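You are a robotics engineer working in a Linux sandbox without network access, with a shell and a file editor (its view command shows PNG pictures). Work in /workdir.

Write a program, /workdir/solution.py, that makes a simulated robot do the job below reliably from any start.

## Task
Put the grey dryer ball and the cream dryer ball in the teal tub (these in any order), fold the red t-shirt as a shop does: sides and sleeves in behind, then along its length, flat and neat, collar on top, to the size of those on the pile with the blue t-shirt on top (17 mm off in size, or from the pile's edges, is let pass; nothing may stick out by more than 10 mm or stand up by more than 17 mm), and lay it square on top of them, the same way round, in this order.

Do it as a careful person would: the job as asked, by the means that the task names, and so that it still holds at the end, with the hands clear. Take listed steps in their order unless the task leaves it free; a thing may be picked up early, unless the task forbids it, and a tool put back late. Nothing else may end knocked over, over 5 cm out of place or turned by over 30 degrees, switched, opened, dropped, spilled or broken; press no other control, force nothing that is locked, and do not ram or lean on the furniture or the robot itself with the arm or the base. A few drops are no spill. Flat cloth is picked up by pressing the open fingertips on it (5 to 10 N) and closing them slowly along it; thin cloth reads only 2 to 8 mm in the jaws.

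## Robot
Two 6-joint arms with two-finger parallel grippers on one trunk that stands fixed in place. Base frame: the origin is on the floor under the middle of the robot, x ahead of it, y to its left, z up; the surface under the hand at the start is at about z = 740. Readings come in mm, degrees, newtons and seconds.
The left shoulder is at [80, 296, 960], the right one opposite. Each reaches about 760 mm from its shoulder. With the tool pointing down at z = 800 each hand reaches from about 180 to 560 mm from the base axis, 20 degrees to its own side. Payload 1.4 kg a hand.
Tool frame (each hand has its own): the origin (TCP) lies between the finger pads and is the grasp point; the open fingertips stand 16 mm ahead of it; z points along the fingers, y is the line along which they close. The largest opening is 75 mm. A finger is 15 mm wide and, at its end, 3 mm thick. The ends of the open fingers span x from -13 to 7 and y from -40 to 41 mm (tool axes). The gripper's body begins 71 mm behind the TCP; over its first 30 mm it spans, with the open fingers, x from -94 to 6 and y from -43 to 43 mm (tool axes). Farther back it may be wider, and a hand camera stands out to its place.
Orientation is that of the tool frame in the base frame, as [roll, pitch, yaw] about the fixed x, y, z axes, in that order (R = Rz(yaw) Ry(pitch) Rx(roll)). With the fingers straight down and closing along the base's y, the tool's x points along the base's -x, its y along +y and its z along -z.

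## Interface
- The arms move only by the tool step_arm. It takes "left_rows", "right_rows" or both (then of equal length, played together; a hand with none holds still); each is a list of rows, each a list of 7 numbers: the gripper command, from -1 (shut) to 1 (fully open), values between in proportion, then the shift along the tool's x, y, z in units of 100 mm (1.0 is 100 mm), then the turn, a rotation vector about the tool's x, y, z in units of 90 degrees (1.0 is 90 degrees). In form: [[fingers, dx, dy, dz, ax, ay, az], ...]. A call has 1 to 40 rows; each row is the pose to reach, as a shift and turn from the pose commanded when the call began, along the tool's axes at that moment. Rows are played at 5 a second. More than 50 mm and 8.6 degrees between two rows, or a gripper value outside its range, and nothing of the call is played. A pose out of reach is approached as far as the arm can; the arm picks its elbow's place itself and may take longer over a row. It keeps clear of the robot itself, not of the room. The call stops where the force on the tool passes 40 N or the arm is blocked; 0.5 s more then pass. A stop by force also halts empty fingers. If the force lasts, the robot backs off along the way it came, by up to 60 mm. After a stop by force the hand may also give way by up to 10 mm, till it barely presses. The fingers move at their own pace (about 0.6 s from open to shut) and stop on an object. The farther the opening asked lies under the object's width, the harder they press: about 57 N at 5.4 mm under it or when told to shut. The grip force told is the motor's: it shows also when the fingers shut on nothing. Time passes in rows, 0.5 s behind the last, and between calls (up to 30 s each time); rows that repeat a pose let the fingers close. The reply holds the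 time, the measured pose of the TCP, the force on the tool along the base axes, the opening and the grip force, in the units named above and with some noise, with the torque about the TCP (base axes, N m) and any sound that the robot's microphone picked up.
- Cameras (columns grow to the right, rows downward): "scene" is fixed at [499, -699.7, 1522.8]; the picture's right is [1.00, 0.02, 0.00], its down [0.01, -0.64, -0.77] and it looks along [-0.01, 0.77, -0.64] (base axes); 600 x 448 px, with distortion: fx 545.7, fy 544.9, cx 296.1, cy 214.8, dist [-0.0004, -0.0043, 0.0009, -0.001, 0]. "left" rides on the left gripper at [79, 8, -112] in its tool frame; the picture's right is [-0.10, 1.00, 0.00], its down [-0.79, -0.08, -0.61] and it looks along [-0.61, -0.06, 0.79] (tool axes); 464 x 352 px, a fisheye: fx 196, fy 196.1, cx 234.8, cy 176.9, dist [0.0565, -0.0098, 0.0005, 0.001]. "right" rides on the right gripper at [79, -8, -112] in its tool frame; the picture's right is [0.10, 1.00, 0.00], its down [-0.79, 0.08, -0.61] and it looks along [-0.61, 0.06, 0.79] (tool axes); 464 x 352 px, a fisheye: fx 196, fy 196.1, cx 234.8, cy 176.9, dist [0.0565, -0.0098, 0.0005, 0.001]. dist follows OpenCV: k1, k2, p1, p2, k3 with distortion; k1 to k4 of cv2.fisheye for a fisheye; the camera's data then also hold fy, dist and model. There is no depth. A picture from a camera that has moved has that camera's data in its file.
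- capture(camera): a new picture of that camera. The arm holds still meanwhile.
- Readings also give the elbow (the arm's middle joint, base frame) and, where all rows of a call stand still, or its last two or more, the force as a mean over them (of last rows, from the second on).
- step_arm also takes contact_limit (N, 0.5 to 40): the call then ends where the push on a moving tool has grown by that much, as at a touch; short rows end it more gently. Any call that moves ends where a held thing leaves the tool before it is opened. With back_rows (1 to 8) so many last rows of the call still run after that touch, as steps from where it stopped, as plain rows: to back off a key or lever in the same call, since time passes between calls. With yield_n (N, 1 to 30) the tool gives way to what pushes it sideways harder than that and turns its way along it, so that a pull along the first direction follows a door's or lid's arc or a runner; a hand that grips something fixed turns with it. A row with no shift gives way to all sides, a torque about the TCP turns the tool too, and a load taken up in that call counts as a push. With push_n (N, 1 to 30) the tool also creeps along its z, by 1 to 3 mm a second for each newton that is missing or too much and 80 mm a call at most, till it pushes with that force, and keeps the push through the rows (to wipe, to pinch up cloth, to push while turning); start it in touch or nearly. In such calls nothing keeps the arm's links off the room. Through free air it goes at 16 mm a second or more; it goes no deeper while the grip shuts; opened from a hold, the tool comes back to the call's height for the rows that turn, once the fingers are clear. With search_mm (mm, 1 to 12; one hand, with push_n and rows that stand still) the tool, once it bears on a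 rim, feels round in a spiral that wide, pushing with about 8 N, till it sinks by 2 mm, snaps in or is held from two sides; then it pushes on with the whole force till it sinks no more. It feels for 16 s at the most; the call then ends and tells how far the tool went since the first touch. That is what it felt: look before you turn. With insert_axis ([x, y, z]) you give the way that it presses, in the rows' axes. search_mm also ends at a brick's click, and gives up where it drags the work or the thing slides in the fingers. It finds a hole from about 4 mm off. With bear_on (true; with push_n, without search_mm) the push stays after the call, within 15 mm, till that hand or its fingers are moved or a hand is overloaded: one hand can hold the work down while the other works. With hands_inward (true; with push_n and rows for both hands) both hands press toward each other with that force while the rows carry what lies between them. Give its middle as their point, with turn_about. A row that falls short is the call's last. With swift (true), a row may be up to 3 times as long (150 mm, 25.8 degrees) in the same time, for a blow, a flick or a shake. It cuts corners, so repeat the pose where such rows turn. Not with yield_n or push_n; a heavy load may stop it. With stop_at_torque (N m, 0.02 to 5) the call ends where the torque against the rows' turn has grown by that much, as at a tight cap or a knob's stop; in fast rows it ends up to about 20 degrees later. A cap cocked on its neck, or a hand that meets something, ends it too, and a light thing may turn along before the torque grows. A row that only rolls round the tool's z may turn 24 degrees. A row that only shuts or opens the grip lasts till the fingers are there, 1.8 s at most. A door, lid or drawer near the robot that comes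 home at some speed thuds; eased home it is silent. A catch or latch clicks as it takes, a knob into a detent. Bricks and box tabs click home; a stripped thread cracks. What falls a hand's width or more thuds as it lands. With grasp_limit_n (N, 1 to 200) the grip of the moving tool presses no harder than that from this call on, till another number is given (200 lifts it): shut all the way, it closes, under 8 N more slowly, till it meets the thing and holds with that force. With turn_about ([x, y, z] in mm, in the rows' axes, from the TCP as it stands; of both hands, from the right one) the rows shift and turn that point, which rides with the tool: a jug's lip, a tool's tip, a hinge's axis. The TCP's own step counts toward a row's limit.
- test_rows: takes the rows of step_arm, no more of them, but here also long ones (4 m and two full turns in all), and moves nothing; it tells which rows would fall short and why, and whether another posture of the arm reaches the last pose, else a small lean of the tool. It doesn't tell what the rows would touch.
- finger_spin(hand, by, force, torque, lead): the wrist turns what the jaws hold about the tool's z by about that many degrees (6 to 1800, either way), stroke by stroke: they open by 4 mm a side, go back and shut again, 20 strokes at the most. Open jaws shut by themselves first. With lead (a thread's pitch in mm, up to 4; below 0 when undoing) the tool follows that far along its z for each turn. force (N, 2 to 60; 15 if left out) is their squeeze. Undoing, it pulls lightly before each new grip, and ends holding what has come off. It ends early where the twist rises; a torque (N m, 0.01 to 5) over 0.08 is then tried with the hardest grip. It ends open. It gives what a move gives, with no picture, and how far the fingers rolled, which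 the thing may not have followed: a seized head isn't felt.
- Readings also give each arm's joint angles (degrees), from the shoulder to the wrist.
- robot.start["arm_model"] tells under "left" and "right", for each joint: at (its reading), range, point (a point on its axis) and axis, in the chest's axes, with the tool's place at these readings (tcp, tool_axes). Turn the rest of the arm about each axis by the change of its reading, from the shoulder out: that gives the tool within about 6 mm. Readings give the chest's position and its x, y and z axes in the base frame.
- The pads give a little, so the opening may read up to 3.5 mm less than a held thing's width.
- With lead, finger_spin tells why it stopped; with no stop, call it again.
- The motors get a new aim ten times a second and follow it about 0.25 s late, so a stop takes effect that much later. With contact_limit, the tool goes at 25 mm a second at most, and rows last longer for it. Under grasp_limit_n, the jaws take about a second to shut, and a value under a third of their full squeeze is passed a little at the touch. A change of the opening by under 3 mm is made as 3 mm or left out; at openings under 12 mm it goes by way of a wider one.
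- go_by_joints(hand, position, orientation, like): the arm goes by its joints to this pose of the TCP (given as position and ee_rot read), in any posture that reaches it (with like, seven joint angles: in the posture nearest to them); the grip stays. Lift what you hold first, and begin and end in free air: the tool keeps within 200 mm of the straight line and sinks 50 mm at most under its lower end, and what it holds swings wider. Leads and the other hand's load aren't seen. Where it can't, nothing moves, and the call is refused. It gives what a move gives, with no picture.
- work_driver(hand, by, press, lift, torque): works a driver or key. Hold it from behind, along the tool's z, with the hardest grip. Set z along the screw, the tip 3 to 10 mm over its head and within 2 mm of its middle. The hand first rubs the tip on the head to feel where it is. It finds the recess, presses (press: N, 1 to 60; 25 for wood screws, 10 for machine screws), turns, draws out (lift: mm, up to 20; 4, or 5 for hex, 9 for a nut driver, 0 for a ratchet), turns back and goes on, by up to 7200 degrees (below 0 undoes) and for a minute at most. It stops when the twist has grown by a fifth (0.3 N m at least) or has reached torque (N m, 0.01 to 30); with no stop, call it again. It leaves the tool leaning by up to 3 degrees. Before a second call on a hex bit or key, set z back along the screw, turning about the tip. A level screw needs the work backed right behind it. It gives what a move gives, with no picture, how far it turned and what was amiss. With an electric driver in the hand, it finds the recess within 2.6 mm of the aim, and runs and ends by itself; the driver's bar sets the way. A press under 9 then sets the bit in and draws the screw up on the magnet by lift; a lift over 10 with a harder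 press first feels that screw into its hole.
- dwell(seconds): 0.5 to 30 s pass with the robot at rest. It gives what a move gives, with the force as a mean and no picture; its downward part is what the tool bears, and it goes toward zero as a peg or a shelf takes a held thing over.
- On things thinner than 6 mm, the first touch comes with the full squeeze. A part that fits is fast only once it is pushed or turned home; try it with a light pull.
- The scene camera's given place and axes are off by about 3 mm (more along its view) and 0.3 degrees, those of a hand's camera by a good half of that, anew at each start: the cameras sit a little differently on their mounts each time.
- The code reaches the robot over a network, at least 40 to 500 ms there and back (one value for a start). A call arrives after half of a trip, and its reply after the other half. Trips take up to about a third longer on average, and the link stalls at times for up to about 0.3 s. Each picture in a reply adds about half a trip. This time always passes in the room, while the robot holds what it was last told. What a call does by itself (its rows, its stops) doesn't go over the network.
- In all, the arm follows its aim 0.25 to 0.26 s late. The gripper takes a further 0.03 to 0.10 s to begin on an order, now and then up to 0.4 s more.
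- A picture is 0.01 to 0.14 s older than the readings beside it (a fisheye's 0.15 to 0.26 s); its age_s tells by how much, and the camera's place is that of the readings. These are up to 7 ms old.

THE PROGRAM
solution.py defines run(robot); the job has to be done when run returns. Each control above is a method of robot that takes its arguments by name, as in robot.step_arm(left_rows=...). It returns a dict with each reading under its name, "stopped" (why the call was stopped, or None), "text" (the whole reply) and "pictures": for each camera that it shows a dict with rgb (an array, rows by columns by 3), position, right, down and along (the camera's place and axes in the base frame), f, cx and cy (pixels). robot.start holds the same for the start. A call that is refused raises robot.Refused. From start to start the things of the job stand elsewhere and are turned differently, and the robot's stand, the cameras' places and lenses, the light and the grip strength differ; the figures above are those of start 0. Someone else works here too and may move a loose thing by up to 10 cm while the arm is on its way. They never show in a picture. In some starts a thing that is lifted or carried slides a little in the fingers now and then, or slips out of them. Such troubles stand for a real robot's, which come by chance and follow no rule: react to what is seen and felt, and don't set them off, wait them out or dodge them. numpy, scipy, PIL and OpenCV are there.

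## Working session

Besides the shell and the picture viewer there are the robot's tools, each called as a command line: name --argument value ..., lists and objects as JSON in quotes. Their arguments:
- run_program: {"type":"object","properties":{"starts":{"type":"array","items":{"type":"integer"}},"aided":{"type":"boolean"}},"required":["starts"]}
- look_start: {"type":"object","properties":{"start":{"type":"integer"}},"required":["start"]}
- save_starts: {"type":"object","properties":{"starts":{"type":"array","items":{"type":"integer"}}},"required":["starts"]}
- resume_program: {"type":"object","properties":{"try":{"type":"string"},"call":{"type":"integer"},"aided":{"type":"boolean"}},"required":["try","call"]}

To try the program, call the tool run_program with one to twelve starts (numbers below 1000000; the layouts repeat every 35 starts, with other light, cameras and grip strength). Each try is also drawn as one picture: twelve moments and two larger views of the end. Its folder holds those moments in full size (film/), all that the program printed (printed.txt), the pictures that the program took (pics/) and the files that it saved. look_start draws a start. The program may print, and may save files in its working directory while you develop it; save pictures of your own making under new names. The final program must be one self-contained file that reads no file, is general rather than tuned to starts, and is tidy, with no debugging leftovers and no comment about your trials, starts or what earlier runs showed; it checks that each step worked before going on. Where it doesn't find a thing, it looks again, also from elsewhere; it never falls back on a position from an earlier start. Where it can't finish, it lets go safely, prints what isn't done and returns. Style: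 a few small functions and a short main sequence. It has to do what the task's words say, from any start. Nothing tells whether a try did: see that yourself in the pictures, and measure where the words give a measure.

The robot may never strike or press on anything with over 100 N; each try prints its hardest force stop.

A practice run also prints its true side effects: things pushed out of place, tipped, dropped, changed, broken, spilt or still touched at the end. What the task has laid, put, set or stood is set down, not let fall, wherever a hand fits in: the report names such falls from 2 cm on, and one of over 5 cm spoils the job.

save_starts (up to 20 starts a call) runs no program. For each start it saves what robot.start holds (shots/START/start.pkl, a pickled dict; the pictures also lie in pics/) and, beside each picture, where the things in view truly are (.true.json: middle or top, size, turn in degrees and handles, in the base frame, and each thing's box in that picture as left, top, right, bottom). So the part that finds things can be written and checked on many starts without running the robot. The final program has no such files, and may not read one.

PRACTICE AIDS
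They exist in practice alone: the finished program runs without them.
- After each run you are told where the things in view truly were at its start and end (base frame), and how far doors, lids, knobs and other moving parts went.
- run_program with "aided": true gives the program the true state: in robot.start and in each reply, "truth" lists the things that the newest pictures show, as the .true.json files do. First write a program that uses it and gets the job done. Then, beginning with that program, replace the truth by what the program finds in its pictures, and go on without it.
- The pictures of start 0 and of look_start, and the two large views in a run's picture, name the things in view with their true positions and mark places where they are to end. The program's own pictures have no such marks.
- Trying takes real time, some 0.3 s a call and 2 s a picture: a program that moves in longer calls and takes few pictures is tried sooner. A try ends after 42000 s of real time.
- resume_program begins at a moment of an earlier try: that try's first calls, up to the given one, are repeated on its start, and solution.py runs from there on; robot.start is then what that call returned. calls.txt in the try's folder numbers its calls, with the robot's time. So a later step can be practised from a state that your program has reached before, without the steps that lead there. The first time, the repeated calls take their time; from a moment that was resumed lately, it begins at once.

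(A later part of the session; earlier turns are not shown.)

```bash
cd /workdir; ls; wc -l src/*; cat build.sh
```

```text
build.sh
calan.py
calan2.py
calfit.pkl
dev
fr.py
kin.py
log.txt
outline.py
pics
runs
shots
solution.py
src
src_010
start0
tmp
tools.py
v
   28 src/0_dev.py
  132 src/a_geo.py
  196 src/b_see.py
  165 src/c_arm.py
  123 src/d_cal.py
  118 src/e_ball.py
  209 src/f_fold.py
   77 src/x1.py
   67 src/x2.py
 1115 total
#!/bin/sh
cd /workdir/src && cat 0_dev.py a_geo.py b_see.py c_arm.py d_cal.py e_ball.py f_fold.py "$@" > ../solution.py
```

```bash
cd /workdir; cat src/0_dev.py src/a_geo.py src/b_see.py
```

```text
import time, pickle, sys
import numpy as np
np.set_printoptions(precision=1, suppress=True, linewidth=200)
LOG = open("log.txt", "w")
T0 = time.time()
STATE = dict(n=0, truth={}, tag="", clock=0)
def log(*a): print(*a, file=LOG, flush=True)
def trace(rig, reply, paths):
    STATE["clock"] = reply["clock"]
    tag = "/".join(sys._getframe(i).f_code.co_name for i in (3, 2))
    extra = [l[:220] for l in reply["text"].split("\n") if not l.startswith(("clock", "left_", "right_", "chest", "stops so")) and "joints allow" not in l]
    if extra: log("  TEXT", tag, extra)
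    for h in paths:
        a = rig.arm[h]; p, R = a.pose(a.q, a.fix)
        log(f"[{reply['clock']:.1f}|{time.time()-T0:.0f}] {tag} {h[0]} at {p} err {p - a.aim[0]} rot {angles(R @ a.aim[1].T)} F {a.force} w {a.width}")
def keep(rig, camera, picture, reply):
    STATE["n"] += 1
    STATE["truth"].update({t["name"]: t for t in reply.get("truth") or [] if "top" not in t})
    tag = sys._getframe(2).f_code.co_name
    if tag == "look_down": tag = sys._getframe(3).f_code.co_name
    log("  pic", STATE["n"], camera, tag, STATE["tag"])
    pickle.dump(dict(picture, rgb=np.clip(picture["rgb"] * 160, 0, 255).astype(np.uint8), camera=camera, tag=tag, stage=STATE["tag"], truth=dict(STATE["truth"])), open(f"p{STATE['n']:03d}.pkl", "wb"))
def stage(tag):
    STATE["tag"] = tag; log("==", tag, f"[{STATE['clock']:.1f}|{time.time()-T0:.0f}]")
def report(rig, look=True):
    if look: rig.look("scene")
    t = STATE["truth"].get("red t-shirt", {})
    log("TRUTH", STATE["tag"], {k: v for k, v in t.items() if k not in ("name", "box")})
import cv2
import numpy as np
from scipy.optimize import least_squares
from scipy.spatial import cKDTree
from scipy.spatial.transform import Rotation

SIDE = {"left": 1, "right": -1}
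HAND = {1: "left", -1: "right"}
TABLE = 740.0
UP = np.array([0.0, 0.0, 1.0])
TIP = np.array([-3.0, 0.0, 16.0])        # middle of the fingertips in the tool frame
WRIST = np.array([44.0, 0.0, 166.3])     # the TCP seen from the wrist, in tool axes
BALL = 25.5                              # radius of a dryer ball


class Trouble(Exception):
    """A step cannot be finished."""


# ---------------------------------------------------------------- geometry

def turn(axis, degrees):
    c, s = np.cos(np.radians(degrees)), np.sin(np.radians(degrees))
    return np.array({"x": [[1, 0, 0], [0, c, -s], [0, s, c]],
                     "y": [[c, 0, s], [0, 1, 0], [-s, 0, c]],
                     "z": [[c, -s, 0], [s, c, 0], [0, 0, 1]]}[axis])


def rotvec(v):
    return Rotation.from_rotvec(v, degrees=True).as_matrix()


def angles(R):
    return Rotation.from_matrix(R).as_rotvec(degrees=True)


def unit(v):
    return v / (np.linalg.norm(v, axis=-1, keepdims=True) + 1e-9)


def heading(degrees):
    return turn("z", degrees)[:, 0]


def point(xy, z):
    xy = np.asarray(xy, float)[..., :2]
    return np.concatenate([xy, np.full(xy.shape[:-1] + (1,), z)], -1)


def place(frame, uw, z=TABLE):
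    """Base coordinates of points given along and across a frame (x, y, yaw) on the table."""
    return point(np.asarray(uw, float) @ turn("z", frame[2])[:2, :2].T + frame[:2], z)


def local(frame, xy):
    return (np.asarray(xy, float)[..., :2] - frame[:2]) @ turn("z", frame[2])[:2, :2]


def shifted(frame, u=0.0, w=0.0, yaw=0.0):
    return np.array([*place(frame, [u, w])[:2], frame[2] + yaw])


def gap(p, frame, size):
    """How far points lie outside an oblong; below zero inside it."""
    beyond = abs(local(frame, p)) - np.array(size) / 2
    return np.linalg.norm(np.maximum(beyond, 0), axis=-1) + np.minimum(beyond.max(-1), 0)


def attitude(yaw=0.0, lean=0.0, toward=None):
    """Fingers down with the camera behind as seen along yaw, then leant to point toward a bearing."""
    toward = yaw if toward is None else toward
    return turn("z", toward) @ turn("y", -lean) @ turn("z", yaw - toward) @ np.diag([-1.0, 1.0, -1.0])


def bearing(hand, p):
    return np.degrees(np.arctan2(p[1] - 300 * SIDE[hand], p[0] - 60))


def radius(hand, p):
    return np.hypot(p[0] - 60, p[1] - 300 * SIDE[hand])


def chain(hand, q):
    """Fingertip place and attitude at these joint angles, and a point on and the direction of each joint's axis."""
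    base = np.array([60.0, 300 * SIDE[hand], 960.0])
    R1 = turn("z", q[0])
    R2 = R1 @ turn("y", q[1])
    R3 = R2 @ turn("y", q[2] - 90)
    R4 = R3 @ turn("y", q[3])
    R = R4 @ turn("z", q[4]) @ turn("y", 90) @ turn("z", q[5])
    shoulder = base + R1 @ [20, 0, 0]
    elbow = shoulder + R2 @ [0, 0, 264]
    fore = elbow + R3 @ [245, 0, 60]
    wrist = fore + R4 @ [74, 0, 0]
    return (wrist + R @ (WRIST + TIP), R, np.array([base, shoulder, elbow, fore, wrist, wrist]),
            np.array([UP, R1[:, 1], R1[:, 1], R1[:, 1], R4[:, 2], R[:, 2]]))


def solve(hand, tip, R):
    """The joint angles for a fingertip pose."""
    d = np.asarray(tip, float) - R @ (WRIST + TIP) - [60, 300 * SIDE[hand], 960]
    pan = np.degrees(np.arctan2(d[1], d[0]))
    M = turn("z", -pan) @ R
    dip = np.arctan2(-M[2, 2], M[0, 2])
    a, b = np.hypot(d[0], d[1]) - 20 - 74 * np.cos(dip), d[2] + 74 * np.sin(dip)
    bend = np.arccos(np.clip((a * a + b * b - 264 ** 2 - 252.24 ** 2) / (2 * 264 * 252.24), -1, 1))
    lift = np.degrees(np.arctan2(a, b) - np.arctan2(252.24 * np.sin(bend), 264 + 252.24 * np.cos(bend)))
    elbow = np.degrees(bend) + 13.76
    back = np.array([-np.sin(dip), 0, -np.cos(dip)])
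    return np.array([pan, lift, elbow, np.degrees(dip) - lift - elbow + 90, np.degrees(np.arcsin(M[1, 2])),
                     np.degrees(np.arctan2(-M[:, 1] @ back, M[:, 0] @ back))])


def between(a, b, t):
    return a[0] + (b[0] - a[0]) * t, a[1] @ rotvec(angles(a[1].T @ b[1]) * t)


def glide(start, tip=None, R=None, opening=None, step=40.0):
    """Even steps (fingertip place, attitude, opening) from one state of a hand to another."""
    end = (start[0] if tip is None else np.asarray(tip, float), start[1] if R is None else R,
           start[2] if opening is None else opening)
    way, turning = np.linalg.norm(end[0] - start[0]), np.linalg.norm(angles(start[1].T @ end[1]))
    n = int(max(way / step, turning / 7.5, (way + 0.28 * turning) / 47)) + 1
    return [(*between(start, end, t), start[2] + (end[2] - start[2]) * t) for t in np.arange(1, n + 1) / n]


def swing(hand, start, tip, R, opening=None):
    """Like glide, but with the joints turning evenly."""
    q0, q1 = solve(hand, *start[:2]), solve(hand, tip, R)
    n = int(max(abs(q1 - q0).max() / 6, np.linalg.norm(tip - start[0]) / 40)) + 1
    return [(*chain(hand, q0 + (q1 - q0) * t)[:2], start[2] if opening is None else opening) for t in np.arange(1, n + 1) / n]


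# ---------------------------------------------------------------- pictures

# Outlines of a finger and of the gripper's body in a hand's picture, in pixels from the fingertip.
FINGER = np.array([[6, -6], [-6, -6], [-54, 40], [-92, 86], [-70, 125], [16, 125]])
PALM = np.array([[-118, 88], [118, 88], [118, 150], [70, 220], [-70, 220], [-118, 150]])


def project(picture, points):
    x, y, z = np.moveaxis((np.asarray(points, float) - picture["position"]) @ picture["axes"].T, -1, 0)
    k = picture["dist"]
    if picture["model"] == "fisheye":
        r = np.hypot(x, y) + 1e-9
        t = np.arctan2(r, z)
        s = t * (1 + t * t * (k[0] + t * t * (k[1] + t * t * (k[2] + t * t * k[3])))) / r
        u, v = x * s, y * s
    else:
        x, y = x / z, y / z
        r2 = x * x + y * y
        s = 1 + r2 * (k[0] + r2 * (k[1] + r2 * k[4]))
        u = x * s + 2 * k[2] * x * y + k[3] * (r2 + 2 * x * x)
        v = y * s + 2 * k[3] * x * y + k[2] * (r2 + 2 * y * y)
    return np.stack([picture["cx"] + picture["f"] * u, picture["cy"] + picture["fy"] * v], -1)


def sample(picture, points):
    """The colours at a two-dimensional array of points; black outside the picture."""
    return cv2.remap(picture["rgb"], project(picture, points).astype(np.float32), None, cv2.INTER_LINEAR)


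def lattice(centre, reach, step, z):
    ticks = np.arange(-reach, reach + step / 2, step)
    return point(np.stack(np.meshgrid(centre[0] + ticks, centre[1] + ticks, indexing="ij"), -1), z)


def develop(raw):
    """A picture with its colours scaled so that the bare table is white."""
    picture = dict(raw, position=np.array(raw["position"], float),
                   axes=np.array([raw["right"], raw["down"], raw["along"]], float),
                   rgb=cv2.GaussianBlur(raw["rgb"].astype(np.float32), (0, 0), 0.6))
    seen = sample(picture, lattice((520, 0), 600, 12, TABLE)[25:75]).reshape(-1, 3)
    pale = seen[(seen.min(1) > 0.5 * seen.max(1)) & (seen.max(1) > 50) & (seen.max(1) < 250)]
    white = np.median(pale[pale.sum(1) >= np.percentile(pale.sum(1), 30)], 0) if len(pale) > 20 else np.full(3, 170)
    picture["rgb"] /= white.astype(np.float32)
    return picture


def hide_gripper(picture, tip, R, width, with_ball):
    """Paint a hand's own fingers, and a ball between them, black in its camera's picture."""
    scale = picture["f"] / 196
    middle, left, right = project(picture, [tip + R[:, 1] * width * s / 2 for s in (0, -1, 1)])
    shapes = [left + FINGER * scale, right + FINGER * [-scale, scale], middle + PALM * scale]
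    for shape in shapes:
        cv2.fillPoly(picture["rgb"], [shape.astype(np.int32)], 0)
    if with_ball:
        cv2.circle(picture["rgb"], tuple(int(v) for v in project(picture, tip - R[:, 2] * 9)), int(46 * scale), 0, -1)


def tint(rgb, name):
    """Above zero where the colour is the named one; "pale" is grey, cream or white."""
    r, g, b = np.moveaxis(rgb, -1, 0)

    def over(x, y):
        return (x - y) / (x + y + 0.06)

    if name == "red":
        return np.minimum(over(r, g) - 0.27, 0.45 - over(g, b))
    if name == "blue":
        return np.minimum(over(b, r) - 0.25, over(b, g) - 0.11)
    if name == "teal":
        return np.minimum(over(g, r) - 0.25, 0.11 - over(b, g))
    if name == "yellow":
        return np.minimum(over(g, b) - 0.3, 0.3 - over(r, g))
    return np.minimum.reduce([0.15 - abs(over(r, g)), 0.22 - abs(over(g, b)), g - 0.13])


def border(picture, colour, centre, reach, z):
    """Points (x, y) and outward normals on the visible border of a coloured thing that lies at height z."""
    step = max(1.0, reach / 220)
    grid = lattice(centre, reach, step, z)
    rgb = sample(picture, grid)
    mask = (tint(rgb, colour) > 0).astype(np.uint8)
    loops = [c for c in cv2.findContours(mask, cv2.RETR_EXTERNAL, cv2.CHAIN_APPROX_NONE)[0]
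             if cv2.contourArea(c) * step ** 2 > 600]
    if not loops:
        return np.zeros((0, 4))
    cells = np.vstack(loops)[:, 0, ::-1]
    filled = cv2.GaussianBlur(cv2.drawContours(mask * 0, loops, -1, 1, -1).astype(np.float32), (0, 0), 2.5 / step)
    normals = -unit(np.stack(np.gradient(filled), -1)[tuple(cells.T)])
    beyond = np.round(cells + normals * 6 / step).astype(int)
    clear = ((beyond >= 0) & (beyond < len(grid))).all(1)
    clear[clear] = rgb[tuple(beyond[clear].T)].max(1) > 0.17
    return np.hstack([grid[tuple(cells.T)][:, :2] + normals * step / 2, normals])[clear]


def rim(polygon):
    """Points and outward normals along a clockwise polygon."""
    sides = [(a, b, int(np.linalg.norm(b - a) / 2) + 1) for a, b in zip(polygon, np.roll(polygon, -1, 0))]
    return np.array([[*(a + (b - a) * (i + 0.5) / n), *unit(np.array([a[1] - b[1], b[0] - a[0]]))]
                     for a, b, n in sides for i in range(n)])


def pair(edge, model, frame, gate):
    """Which border points lie near the model's rim, and the rim points that they belong to."""
    seen = np.hstack([local(frame, edge), local([0, 0, frame[2]], edge[:, 2:]) * gate * 0.7])
    distance, nearest = cKDTree(model * [1, 1, gate * 0.7, gate * 0.7]).query(seen)
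    return distance < gate, model[nearest[distance < gate]]


def fit(edge, polygon, frame, gates=(60, 40, 25, 14, 8), stiff=0.01):
    """The frame at which a polygon lies best on a border, and how many of its millimetres are then borne out."""
    model, frame = rim(polygon), np.array(frame, float)
    if len(edge) < 15:
        return frame, 0
    for gate in gates:
        near, partners = pair(edge, model, frame, gate)
        if near.sum() < 15:
            return frame, 0
        start = frame

        def misfit(f):
            gaps = ((local(f, edge[near]) - partners[:, :2]) * partners[:, 2:]).sum(1)
            return np.r_[gaps, (f - start) * [0.3, 0.3, 0.3 + stiff * len(gaps)]]

        frame = least_squares(misfit, frame, loss="soft_l1", f_scale=gate / 6, max_nfev=6).x
    return frame, 2 * len(np.unique(partners, axis=0))


def roundness(picture, centres, margin):
    """From 0 to 1: how well a dryer ball at each of the centres explains the picture."""
    along = centres - picture["position"]
    across = unit(np.cross(along, [1.0, 0.01, 0.0]))
    size = BALL / np.sqrt(1 - BALL ** 2 / (along ** 2).sum(1))[:, None, None]
    phase = np.radians(np.arange(0, 360, 15))[:, None]

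    def ring(scale, ahead=0.0):
        spokes = np.cos(phase + ahead) * across[:, None] + np.sin(phase + ahead) * np.cross(unit(along), across)[:, None]
        return sample(picture, centres[:, None] + spokes * size * scale)

    def contrast(a, b):
        ratio = np.log((a + 0.06) / (b + 0.06))
        return ((ratio - 0.7 * ratio.mean(-1, keepdims=True)) ** 2).sum(-1)

    radial, sideways = contrast(ring(1 - margin), ring(1 + margin)), contrast(ring(1, -margin), ring(1, margin))
    filled = (tint(np.hstack([ring(0.35), ring(0.7)]), "pale") > 0).mean(1)
    return np.sqrt(filled) * ((radial - sideways) / (radial + sideways + 0.003)).mean(1)


def find_ball(picture, centre, reach, admit, least):
    """The centre of a dryer ball within reach of a place and where admit allows it, or None."""
    best = 0
    for reach, step, margin in ((reach, 5, 0.22), (6, 1.5, 0.14), (1.5, 0.5, 0.1)):
        grid = lattice(centre, reach, step, TABLE + BALL)
        centres = grid[(tint(sample(picture, grid), "pale") > 0) & (abs(grid[..., 0] - 500) < 310) & admit(grid)]
        if not len(centres):
            return None
        score = np.concatenate([roundness(picture, centres[i:i + 8000], margin) for i in range(0, len(centres), 8000)])
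        centre, best = centres[score.argmax()], max(best, score.max())
    log("  ball", centre, round(best, 2))  # dev
    return centre if best > least else None


def oblong(length, width):
    return np.array([[-1, -1], [-1, 1], [1, 1], [1, -1]]) * [length / 2, width / 2]


def find_shape(picture, colour, polygon, z, centre, reach):
    """The frame of a thing of this colour and outline, or None."""
    edge = border(picture, colour, centre, reach, z)
    if len(edge) < 40:
        return None
    starts = [[*np.percentile(edge[:, :2], [5, 95], axis=0).mean(0), yaw] for yaw in (0, 45, 90, -45)]
    frame, support = max((fit(edge, polygon, start) for start in starts + [centre] * (len(centre) == 3)), key=lambda f: f[1])
    log("  shape", colour, frame, support)  # dev
    return frame if support > 0.55 * len(rim(polygon)) else None


def find_packet(picture, centre, z):
    """The frame at the middle of the folded shirt's fold, pointing to its collar, and its length and width; or None."""
    edge, grid = border(picture, "red", centre, 260, z), lattice(centre, 200, 1.5, z + 12)
    rgb = sample(picture, grid)
    loops = cv2.findContours((tint(rgb, "red") > 0).astype(np.uint8), cv2.RETR_EXTERNAL, cv2.CHAIN_APPROX_NONE)[0]
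    if len(edge) < 200 or not loops:
        return None
    inside = cv2.erode(cv2.drawContours(np.zeros(grid.shape[:2], np.uint8), loops, -1, 1, -1), np.ones((21, 21))) > 0
    sun, waves = (grid[inside & (tint(rgb, name) > 0.03)] for name in ("yellow", "pale"))
    if min(len(sun), len(waves)) < 40:
        return None
    ahead = np.median(sun, 0) - np.median(waves, 0)
    v = np.array([*np.percentile(edge[:, :2], [5, 95], axis=0).mean(0), np.degrees(np.arctan2(ahead[1], ahead[0])), 212, 188])
    log("  print", v[:3], len(sun), len(waves))  # dev
    for scale in (20, 4):
        v = least_squares(lambda v: gap(edge, v[:3], v[3:]), v, loss="soft_l1", f_scale=scale, max_nfev=30).x
    frame = shifted(v[:3], -v[3] / 2)
    log("  packet", frame, v[3:], "tips", np.percentile(local(frame, edge), [0.3, 99.7], axis=0).T.ravel())  # dev
    return frame, v[3:]
```

```bash
cd /workdir; cat src/c_arm.py src/d_cal.py
```

```text
# ---------------------------------------------------------------- arms

STIFFNESS = np.array([80, 80, 80, 10, 10, 10.0])    # of the joints, N m per radian
FRICTION = np.array([0.1, 0.5, 0.33, 0.3, 0, 0.3])  # degrees by which each joint trails its order
PARK = {hand: (np.array([270.0, 450 * side, 960]), attitude(25 * side)) for hand, side in SIDE.items()}


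def sag(q):
    return np.array([0, 0, 0, 0.8 * np.cos(np.radians(q[1] + q[2] + q[3] - 90)), 0, 0])


class Arm:
    """One arm's readings and its calibration: joint offsets, a shift, and its camera's shift and turn."""

    def __init__(self, hand, reply):
        self.hand, self.fix, self.slack, self.opening = hand, np.zeros(15), np.zeros(6), 75.0
        self.read(reply)
        self.settle()

    def read(self, reply):
        R = Rotation.from_euler("xyz", reply[self.hand + "_ee_rot"], degrees=True).as_matrix()
        self.reading = np.array(reply[self.hand + "_position"]) + R @ TIP, R
        self.q, self.width = solve(self.hand, *self.reading), reply[self.hand + "_width"]
        self.force = np.array(reply[self.hand + "_wrist_force"])  # dev

    def settle(self):
        """Take the place where the arm stands as its order and aim."""
        self.order, self.aim = self.reading, self.pose(self.q, self.fix)

    def pose(self, q, fix):
        tip, R = chain(self.hand, q + fix[:6] + sag(q))[:2]
        return tip + fix[6:9], R

    def tip(self):
        return self.pose(self.q, self.fix)[0]

    def motors(self, tip, R):
        q = solve(self.hand, tip - self.fix[6:9], R) - self.fix[:6]
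        return q - sag(q)

    def reaches(self, tip, R, spare=0):
        q = self.motors(tip, R)
        return 42 + spare < q[2] < 172 - spare and max(abs(q[3]), abs(q[4]), abs(q[5]) - 30) < 85 - spare

    def reaching(self, p, yaw=None, toward=None, least=0, spare=4):
        """The most upright attitude in which the fingertips reach a point."""
        leans = [attitude(bearing(self.hand, p) if yaw is None else yaw, lean, toward) for lean in range(least, 58, 2)]
        return next((R for R in leans if self.reaches(p, R, spare)), leans[0])

    def reachable(self, p, R):
        """A pose near to the given one, at its height, that is clear of the trunk and within the joints' ranges."""
        p = np.array([max(p[0], min(270, p[0] + p[2] - 790)), p[1], p[2]])
        for _ in range(60):
            if self.motors(p, R)[2] < 48:
                p = p - 6 * heading(bearing(self.hand, p))
        limit = np.array([180, 180, 180, 80, 80, 108])
        return self.pose(np.clip(self.motors(p, R), -limit, limit), self.fix)

    def camera(self, picture, fix):
        """A picture of this hand's camera with the camera's calibrated place."""
        (tip, R), (tip0, R0) = self.pose(picture["q"], fix), chain(self.hand, picture["q"])[:2]
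        return dict(picture, position=tip + R @ (R0.T @ (picture["position"] - tip0) + fix[9:12]),
                    axes=picture["axes"] @ (R @ rotvec(fix[12:15]) @ R0.T).T)

    def orders(self, path):
        """What to order so that the fingertips follow a path and push with the forces that it names."""
        last, orders = self.motors(*self.aim), [(*self.order, self.opening)]
        for tip, R, opening, *force in path:
            q = self.motors(tip, R)
            if not self.reaches(tip, R, -5): log("  OUT OF RANGE", self.hand, tip, q)  # dev
            self.slack, last = np.clip(self.slack + (q - last) / 0.3, -1, 1), q
            if force:
                tip, _, points, axes = chain(self.hand, q)
                q = q + np.degrees(np.cross(axes, tip - points) @ force[0] / 1000 / STIFFNESS)
            orders.append((*chain(self.hand, q + FRICTION * self.slack)[:2], opening))
        return orders

    def rows(self, orders):
        p0, R0 = self.order
        return [[float(np.clip(opening / 37.5 - 1, -1, 1)), *map(float, R0.T @ (p - R @ TIP - p0 + R0 @ TIP) / 100),
                 *map(float, angles(R0.T @ R) / 90)] for p, R, opening in orders]


def row_count(a, b):
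    return int(max(np.linalg.norm(b[0] - b[1] @ TIP - a[0] + a[1] @ TIP) / 49.5,
                   np.linalg.norm(angles(a[1].T @ b[1])) / 8.3)) + 1


class Rig:
    """Both arms, moved along paths of (fingertip place, attitude, opening[, force])."""

    def __init__(self, robot):
        self.robot = robot
        self.arm = {hand: Arm(hand, robot.start) for hand in SIDE}

    def at(self, hand):
        return (*self.arm[hand].aim, self.arm[hand].opening)

    def play(self, paths, **options):
        """Play the hands' paths together; False if that was stopped or fell short."""
        n = max(map(len, paths.values()))
        coarse = {hand: self.arm[hand].orders(path + path[-1:] * (n - len(path))) for hand, path in paths.items()}
        parts = [max(row_count(v[i], v[i + 1]) for v in coarse.values()) for i in range(n)]
        fine = {hand: [(*between(v[i], v[i + 1], (k + 1) / parts[i]), v[i + 1][2]) for i in range(n) for k in range(parts[i])]
                for hand, v in coarse.items()}
        for i in range(0, sum(parts), 40):
            reply = self.robot.step_arm(**{hand + "_rows": self.arm[hand].rows(v[i:i + 40]) for hand, v in fine.items()}, **options)
            for arm in self.arm.values():
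                arm.read(reply)
            for hand, v in fine.items():
                *self.arm[hand].order, self.arm[hand].opening = v[i:i + 40][-1]
                self.arm[hand].aim = paths[hand][-1][:2]
            trace(self, reply, paths)  # dev
            if reply["stopped"] or "short by" in reply["text"]:
                for hand in paths:
                    self.arm[hand].settle()
                return False
        return True

    def go(self, hand, tip=None, R=None, opening=None, step=40.0, **options):
        return self.play({hand: glide(self.at(hand), tip, R, opening, step)}, **options)

    def travel(self, goals, opening=None, height=835):
        """Bring hands to their poses (place, attitude) by a way above all that stands on the table."""
        paths = {}
        for hand, (tip, R) in goals.items():
            path, reachable = [self.at(hand)], self.arm[hand].reachable
            if np.linalg.norm((tip - path[0][0])[:2]) > 40 or np.linalg.norm(angles(R.T @ path[0][1])) > 40:
                if path[0][0][2] < height - 10:
                    path += glide(path[-1], *reachable(point(path[0][0], height), path[0][1]))
                path += swing(hand, path[-1], *reachable(point(tip, max(tip[2], height)), R), opening)
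            paths[hand] = path[1:] + glide(path[-1], tip, R, opening)
        return self.play(paths)

    def park(self, *hands):
        hands = [hand for hand in hands if np.linalg.norm(self.at(hand)[0] - PARK[hand][0]) > 20]
        if hands:
            self.travel({hand: PARK[hand] for hand in hands})

    def look(self, camera, calibrated=True):
        reply = self.robot.capture(camera=camera)
        picture = develop(reply["pictures"][camera])
        if camera in SIDE:
            arm = self.arm[camera]
            picture["q"] = arm.q
            picture["whole"] = np.clip(picture["rgb"] * 160, 0, 255).astype(np.uint8)  # dev
            hide_gripper(picture, *arm.reading, arm.width, arm.width > arm.opening + 30)
            if calibrated:
                picture = arm.camera(picture, arm.fix)
        keep(self, camera, picture, reply)  # dev
        return picture

    def look_down(self, centre, hand=None, yaw=None, z=930):
        """A picture from above a place, taken by the nearer hand."""
        hand = hand or nearer(centre)
        self.park(HAND[-SIDE[hand]])
        self.travel({hand: self.arm[hand].reachable(point(centre, z), attitude(bearing(hand, centre) if yaw is None else yaw))}, 75)
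        return self.look(hand)


def nearer(p):
    return "left" if p[1] > 0 else "right"



# ---------------------------------------------------------------- the flat shirt, and calibration on it

# Half of the shirt's outline, along from the hem and across from the middle.
HALF = np.array([[0, 166.5], [263.5, 166.5], [249.5, 205], [338, 262], [348.5, 252.5], [399.5, 165.5],
                 [437, 73.6], [443, 63], [451.5, 54], [440.5, 34], [436, 9]])
STRIP = 88.0                     # half the shirt's width with both sides folded in
PILE, PILE_TOP = (229.0, 189.0), TABLE + 42
PILE_HALF = np.array([[-113, 76], [-100, 84], [0, 88], [77, 91], [91, 60], [103, 48], [93, 12]])
TUB, TUB_TOP = (160.0, 100.0), TABLE + 45
SURVEY = [((300, 200, 930), 0, 0), ((450, 190, 830), 0, -60), ((540, 120, 830), 28, 0), ((540, -20, 830), 40, 0),
          ((400, 20, 830), 15, 70), ((270, -120, 830), 10, 60), ((320, 40, 830), 35, 0), ((330, 330, 880), 5, -70)]
SEARCH = [(350, 150), (500, 300), (330, 400), (450, 520), (480, 100)]


def mirrored(left, right):
    return np.vstack([left, right[::-1] * [1, -1]])


def outline(*folded):
    """The shirt's outline with these sides (1 left, -1 right) folded in."""
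    narrow = np.vstack([[[0, STRIP], [431, STRIP]], HALF[6:]])
    return mirrored(*(narrow if side in folded else HALF for side in (1, -1)))


def views(rig, first):
    """Pictures of the whole table: the scene camera's, then each hand's from several places."""
    rig.park(*SIDE)
    yield rig.look("scene")
    for hand in (first, HAND[-SIDE[first]]):
        for x, y in SEARCH:
            yield rig.look_down((x, y * SIDE[hand]), hand, z=970)


def locate(rig, what, colour, polygon, top, hand, near=None):
    """The frame of a thing, measured from right above it."""
    def sightings():
        yield near
        for picture in views(rig, hand):
            yield find_shape(picture, colour, polygon, top - 12, (480, 0), 700)

    for frame in sightings():
        for _ in range(3):
            if frame is not None:
                guess, frame = frame, find_shape(rig.look_down(frame, hand, -90, z=900), colour, polygon, top, frame, 260)
                if frame is not None and np.linalg.norm((frame - guess)[:2]) < 35:
                    return frame
    raise Trouble(f"the {what} was not found")


def find_pile(rig, near=None):
    return locate(rig, "pile", "blue", mirrored(PILE_HALF, PILE_HALF), PILE_TOP - 6, "right", near)


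def find_tub(rig, near=None):
    tub = locate(rig, "teal tub", "teal", oblong(*TUB), TUB_TOP, "left", near)
    return np.array([*tub[:2], (tub[2] + 90) % 180 - 90])


def find_flat_shirt(picture):
    edge = border(picture, "red", (480, 0), 480, TABLE + 3)
    if len(edge) < 100:
        return None
    low, high = np.percentile(edge[:, :2], [1, 99], axis=0)
    frame, support = max((fit(edge, outline(), [high[0] - 450, y, 0]) for y in (low[1] + 262, high[1] - 262)), key=lambda f: f[1])
    log("  flat", frame, support)  # dev
    return frame if support > 600 else None


def match_rim(picture, frame):
    """Points of the flat shirt's outline that a picture shows, with their pixels and the border's normals there."""
    edge = border(picture, "red", place(frame, [225, 0]), 340, TABLE + 3)
    if len(edge) < 100:
        return None
    model = rim(outline())
    near, partners = pair(edge, model, fit(edge, outline(), frame, (60, 40, 25, 18))[0], 18)
    edge = edge[near]
    pixels = project(picture, point(edge, TABLE + 3))
    along = project(picture, point(edge[:, :2] + edge[:, [3, 2]] * [1, -1], TABLE + 3)) - pixels
    return partners, pixels, unit(along)[:, ::-1] * [1, -1]


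def calibrate(rig, frame):
    """Find each arm's joint and camera errors from its own pictures of the flat shirt's outline."""
    shots = []
    for hand, side in SIDE.items():
        for p, lean, roll in SURVEY:
            p = np.array(p, float) * [1, side, 1]
            rig.go(hand, p, attitude(bearing(hand, p) + roll * side, lean, bearing(hand, p)))
            shots.append((rig.arm[hand], rig.look(hand, calibrated=False)))
        rig.park(hand)
    return adjust(rig, shots, frame)


def adjust(rig, shots, seen):
    spread = np.array([1, 1, 1, 3, 2.5, 2.5, 6, 6, 6, 1.2, 1.2, 1.2, 0.25, 0.25, 0.25] * 2 + [10, 10, 0.3])
    v = np.zeros(33)

    def fix(v, arm):
        return v[:15] if arm.hand == "left" else v[15:30]

    def misfit(v):
        gaps, priors = [], v.copy()
        for arm, picture, (partners, pixels, normals) in matches:
            shown = project(arm.camera(picture, fix(v, arm)), place(seen + v[30:], partners[:, :2], TABLE + 3))
            gaps.append(((shown - pixels) * normals).sum(1))
        for arm in rig.arm.values():
            home = solve(arm.hand, [300, 300 * SIDE[arm.hand], 940], attitude())
            fix(priors, arm)[6:9] = arm.pose(home, fix(v, arm))[0] - chain(arm.hand, home)[0]
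        gaps = [np.sign(g) * np.sqrt(np.log1p(g * g / scale ** 2) * 12 / len(g)) * scale for g in gaps]
        return np.concatenate(gaps + [priors / spread])

    for scale in (6, 3, 1.5):
        matches = [(arm, picture, match_rim(arm.camera(picture, fix(v, arm)), seen + v[30:])) for arm, picture in shots]
        matches = [(arm, picture, [part[::3] for part in m]) for arm, picture, m in matches if m and len(m[0]) > 90]
        result = least_squares(misfit, v, x_scale=spread, max_nfev=10)
        v = result.x
        log("cal", len(matches), round(result.cost, 1), v[:15], v[15:30], v[30:])  # dev
    for arm in rig.arm.values():
        arm.fix = fix(v, arm)
        arm.aim = arm.pose(solve(arm.hand, *arm.order) - FRICTION * arm.slack, arm.fix)
    return seen + v[30:]
```

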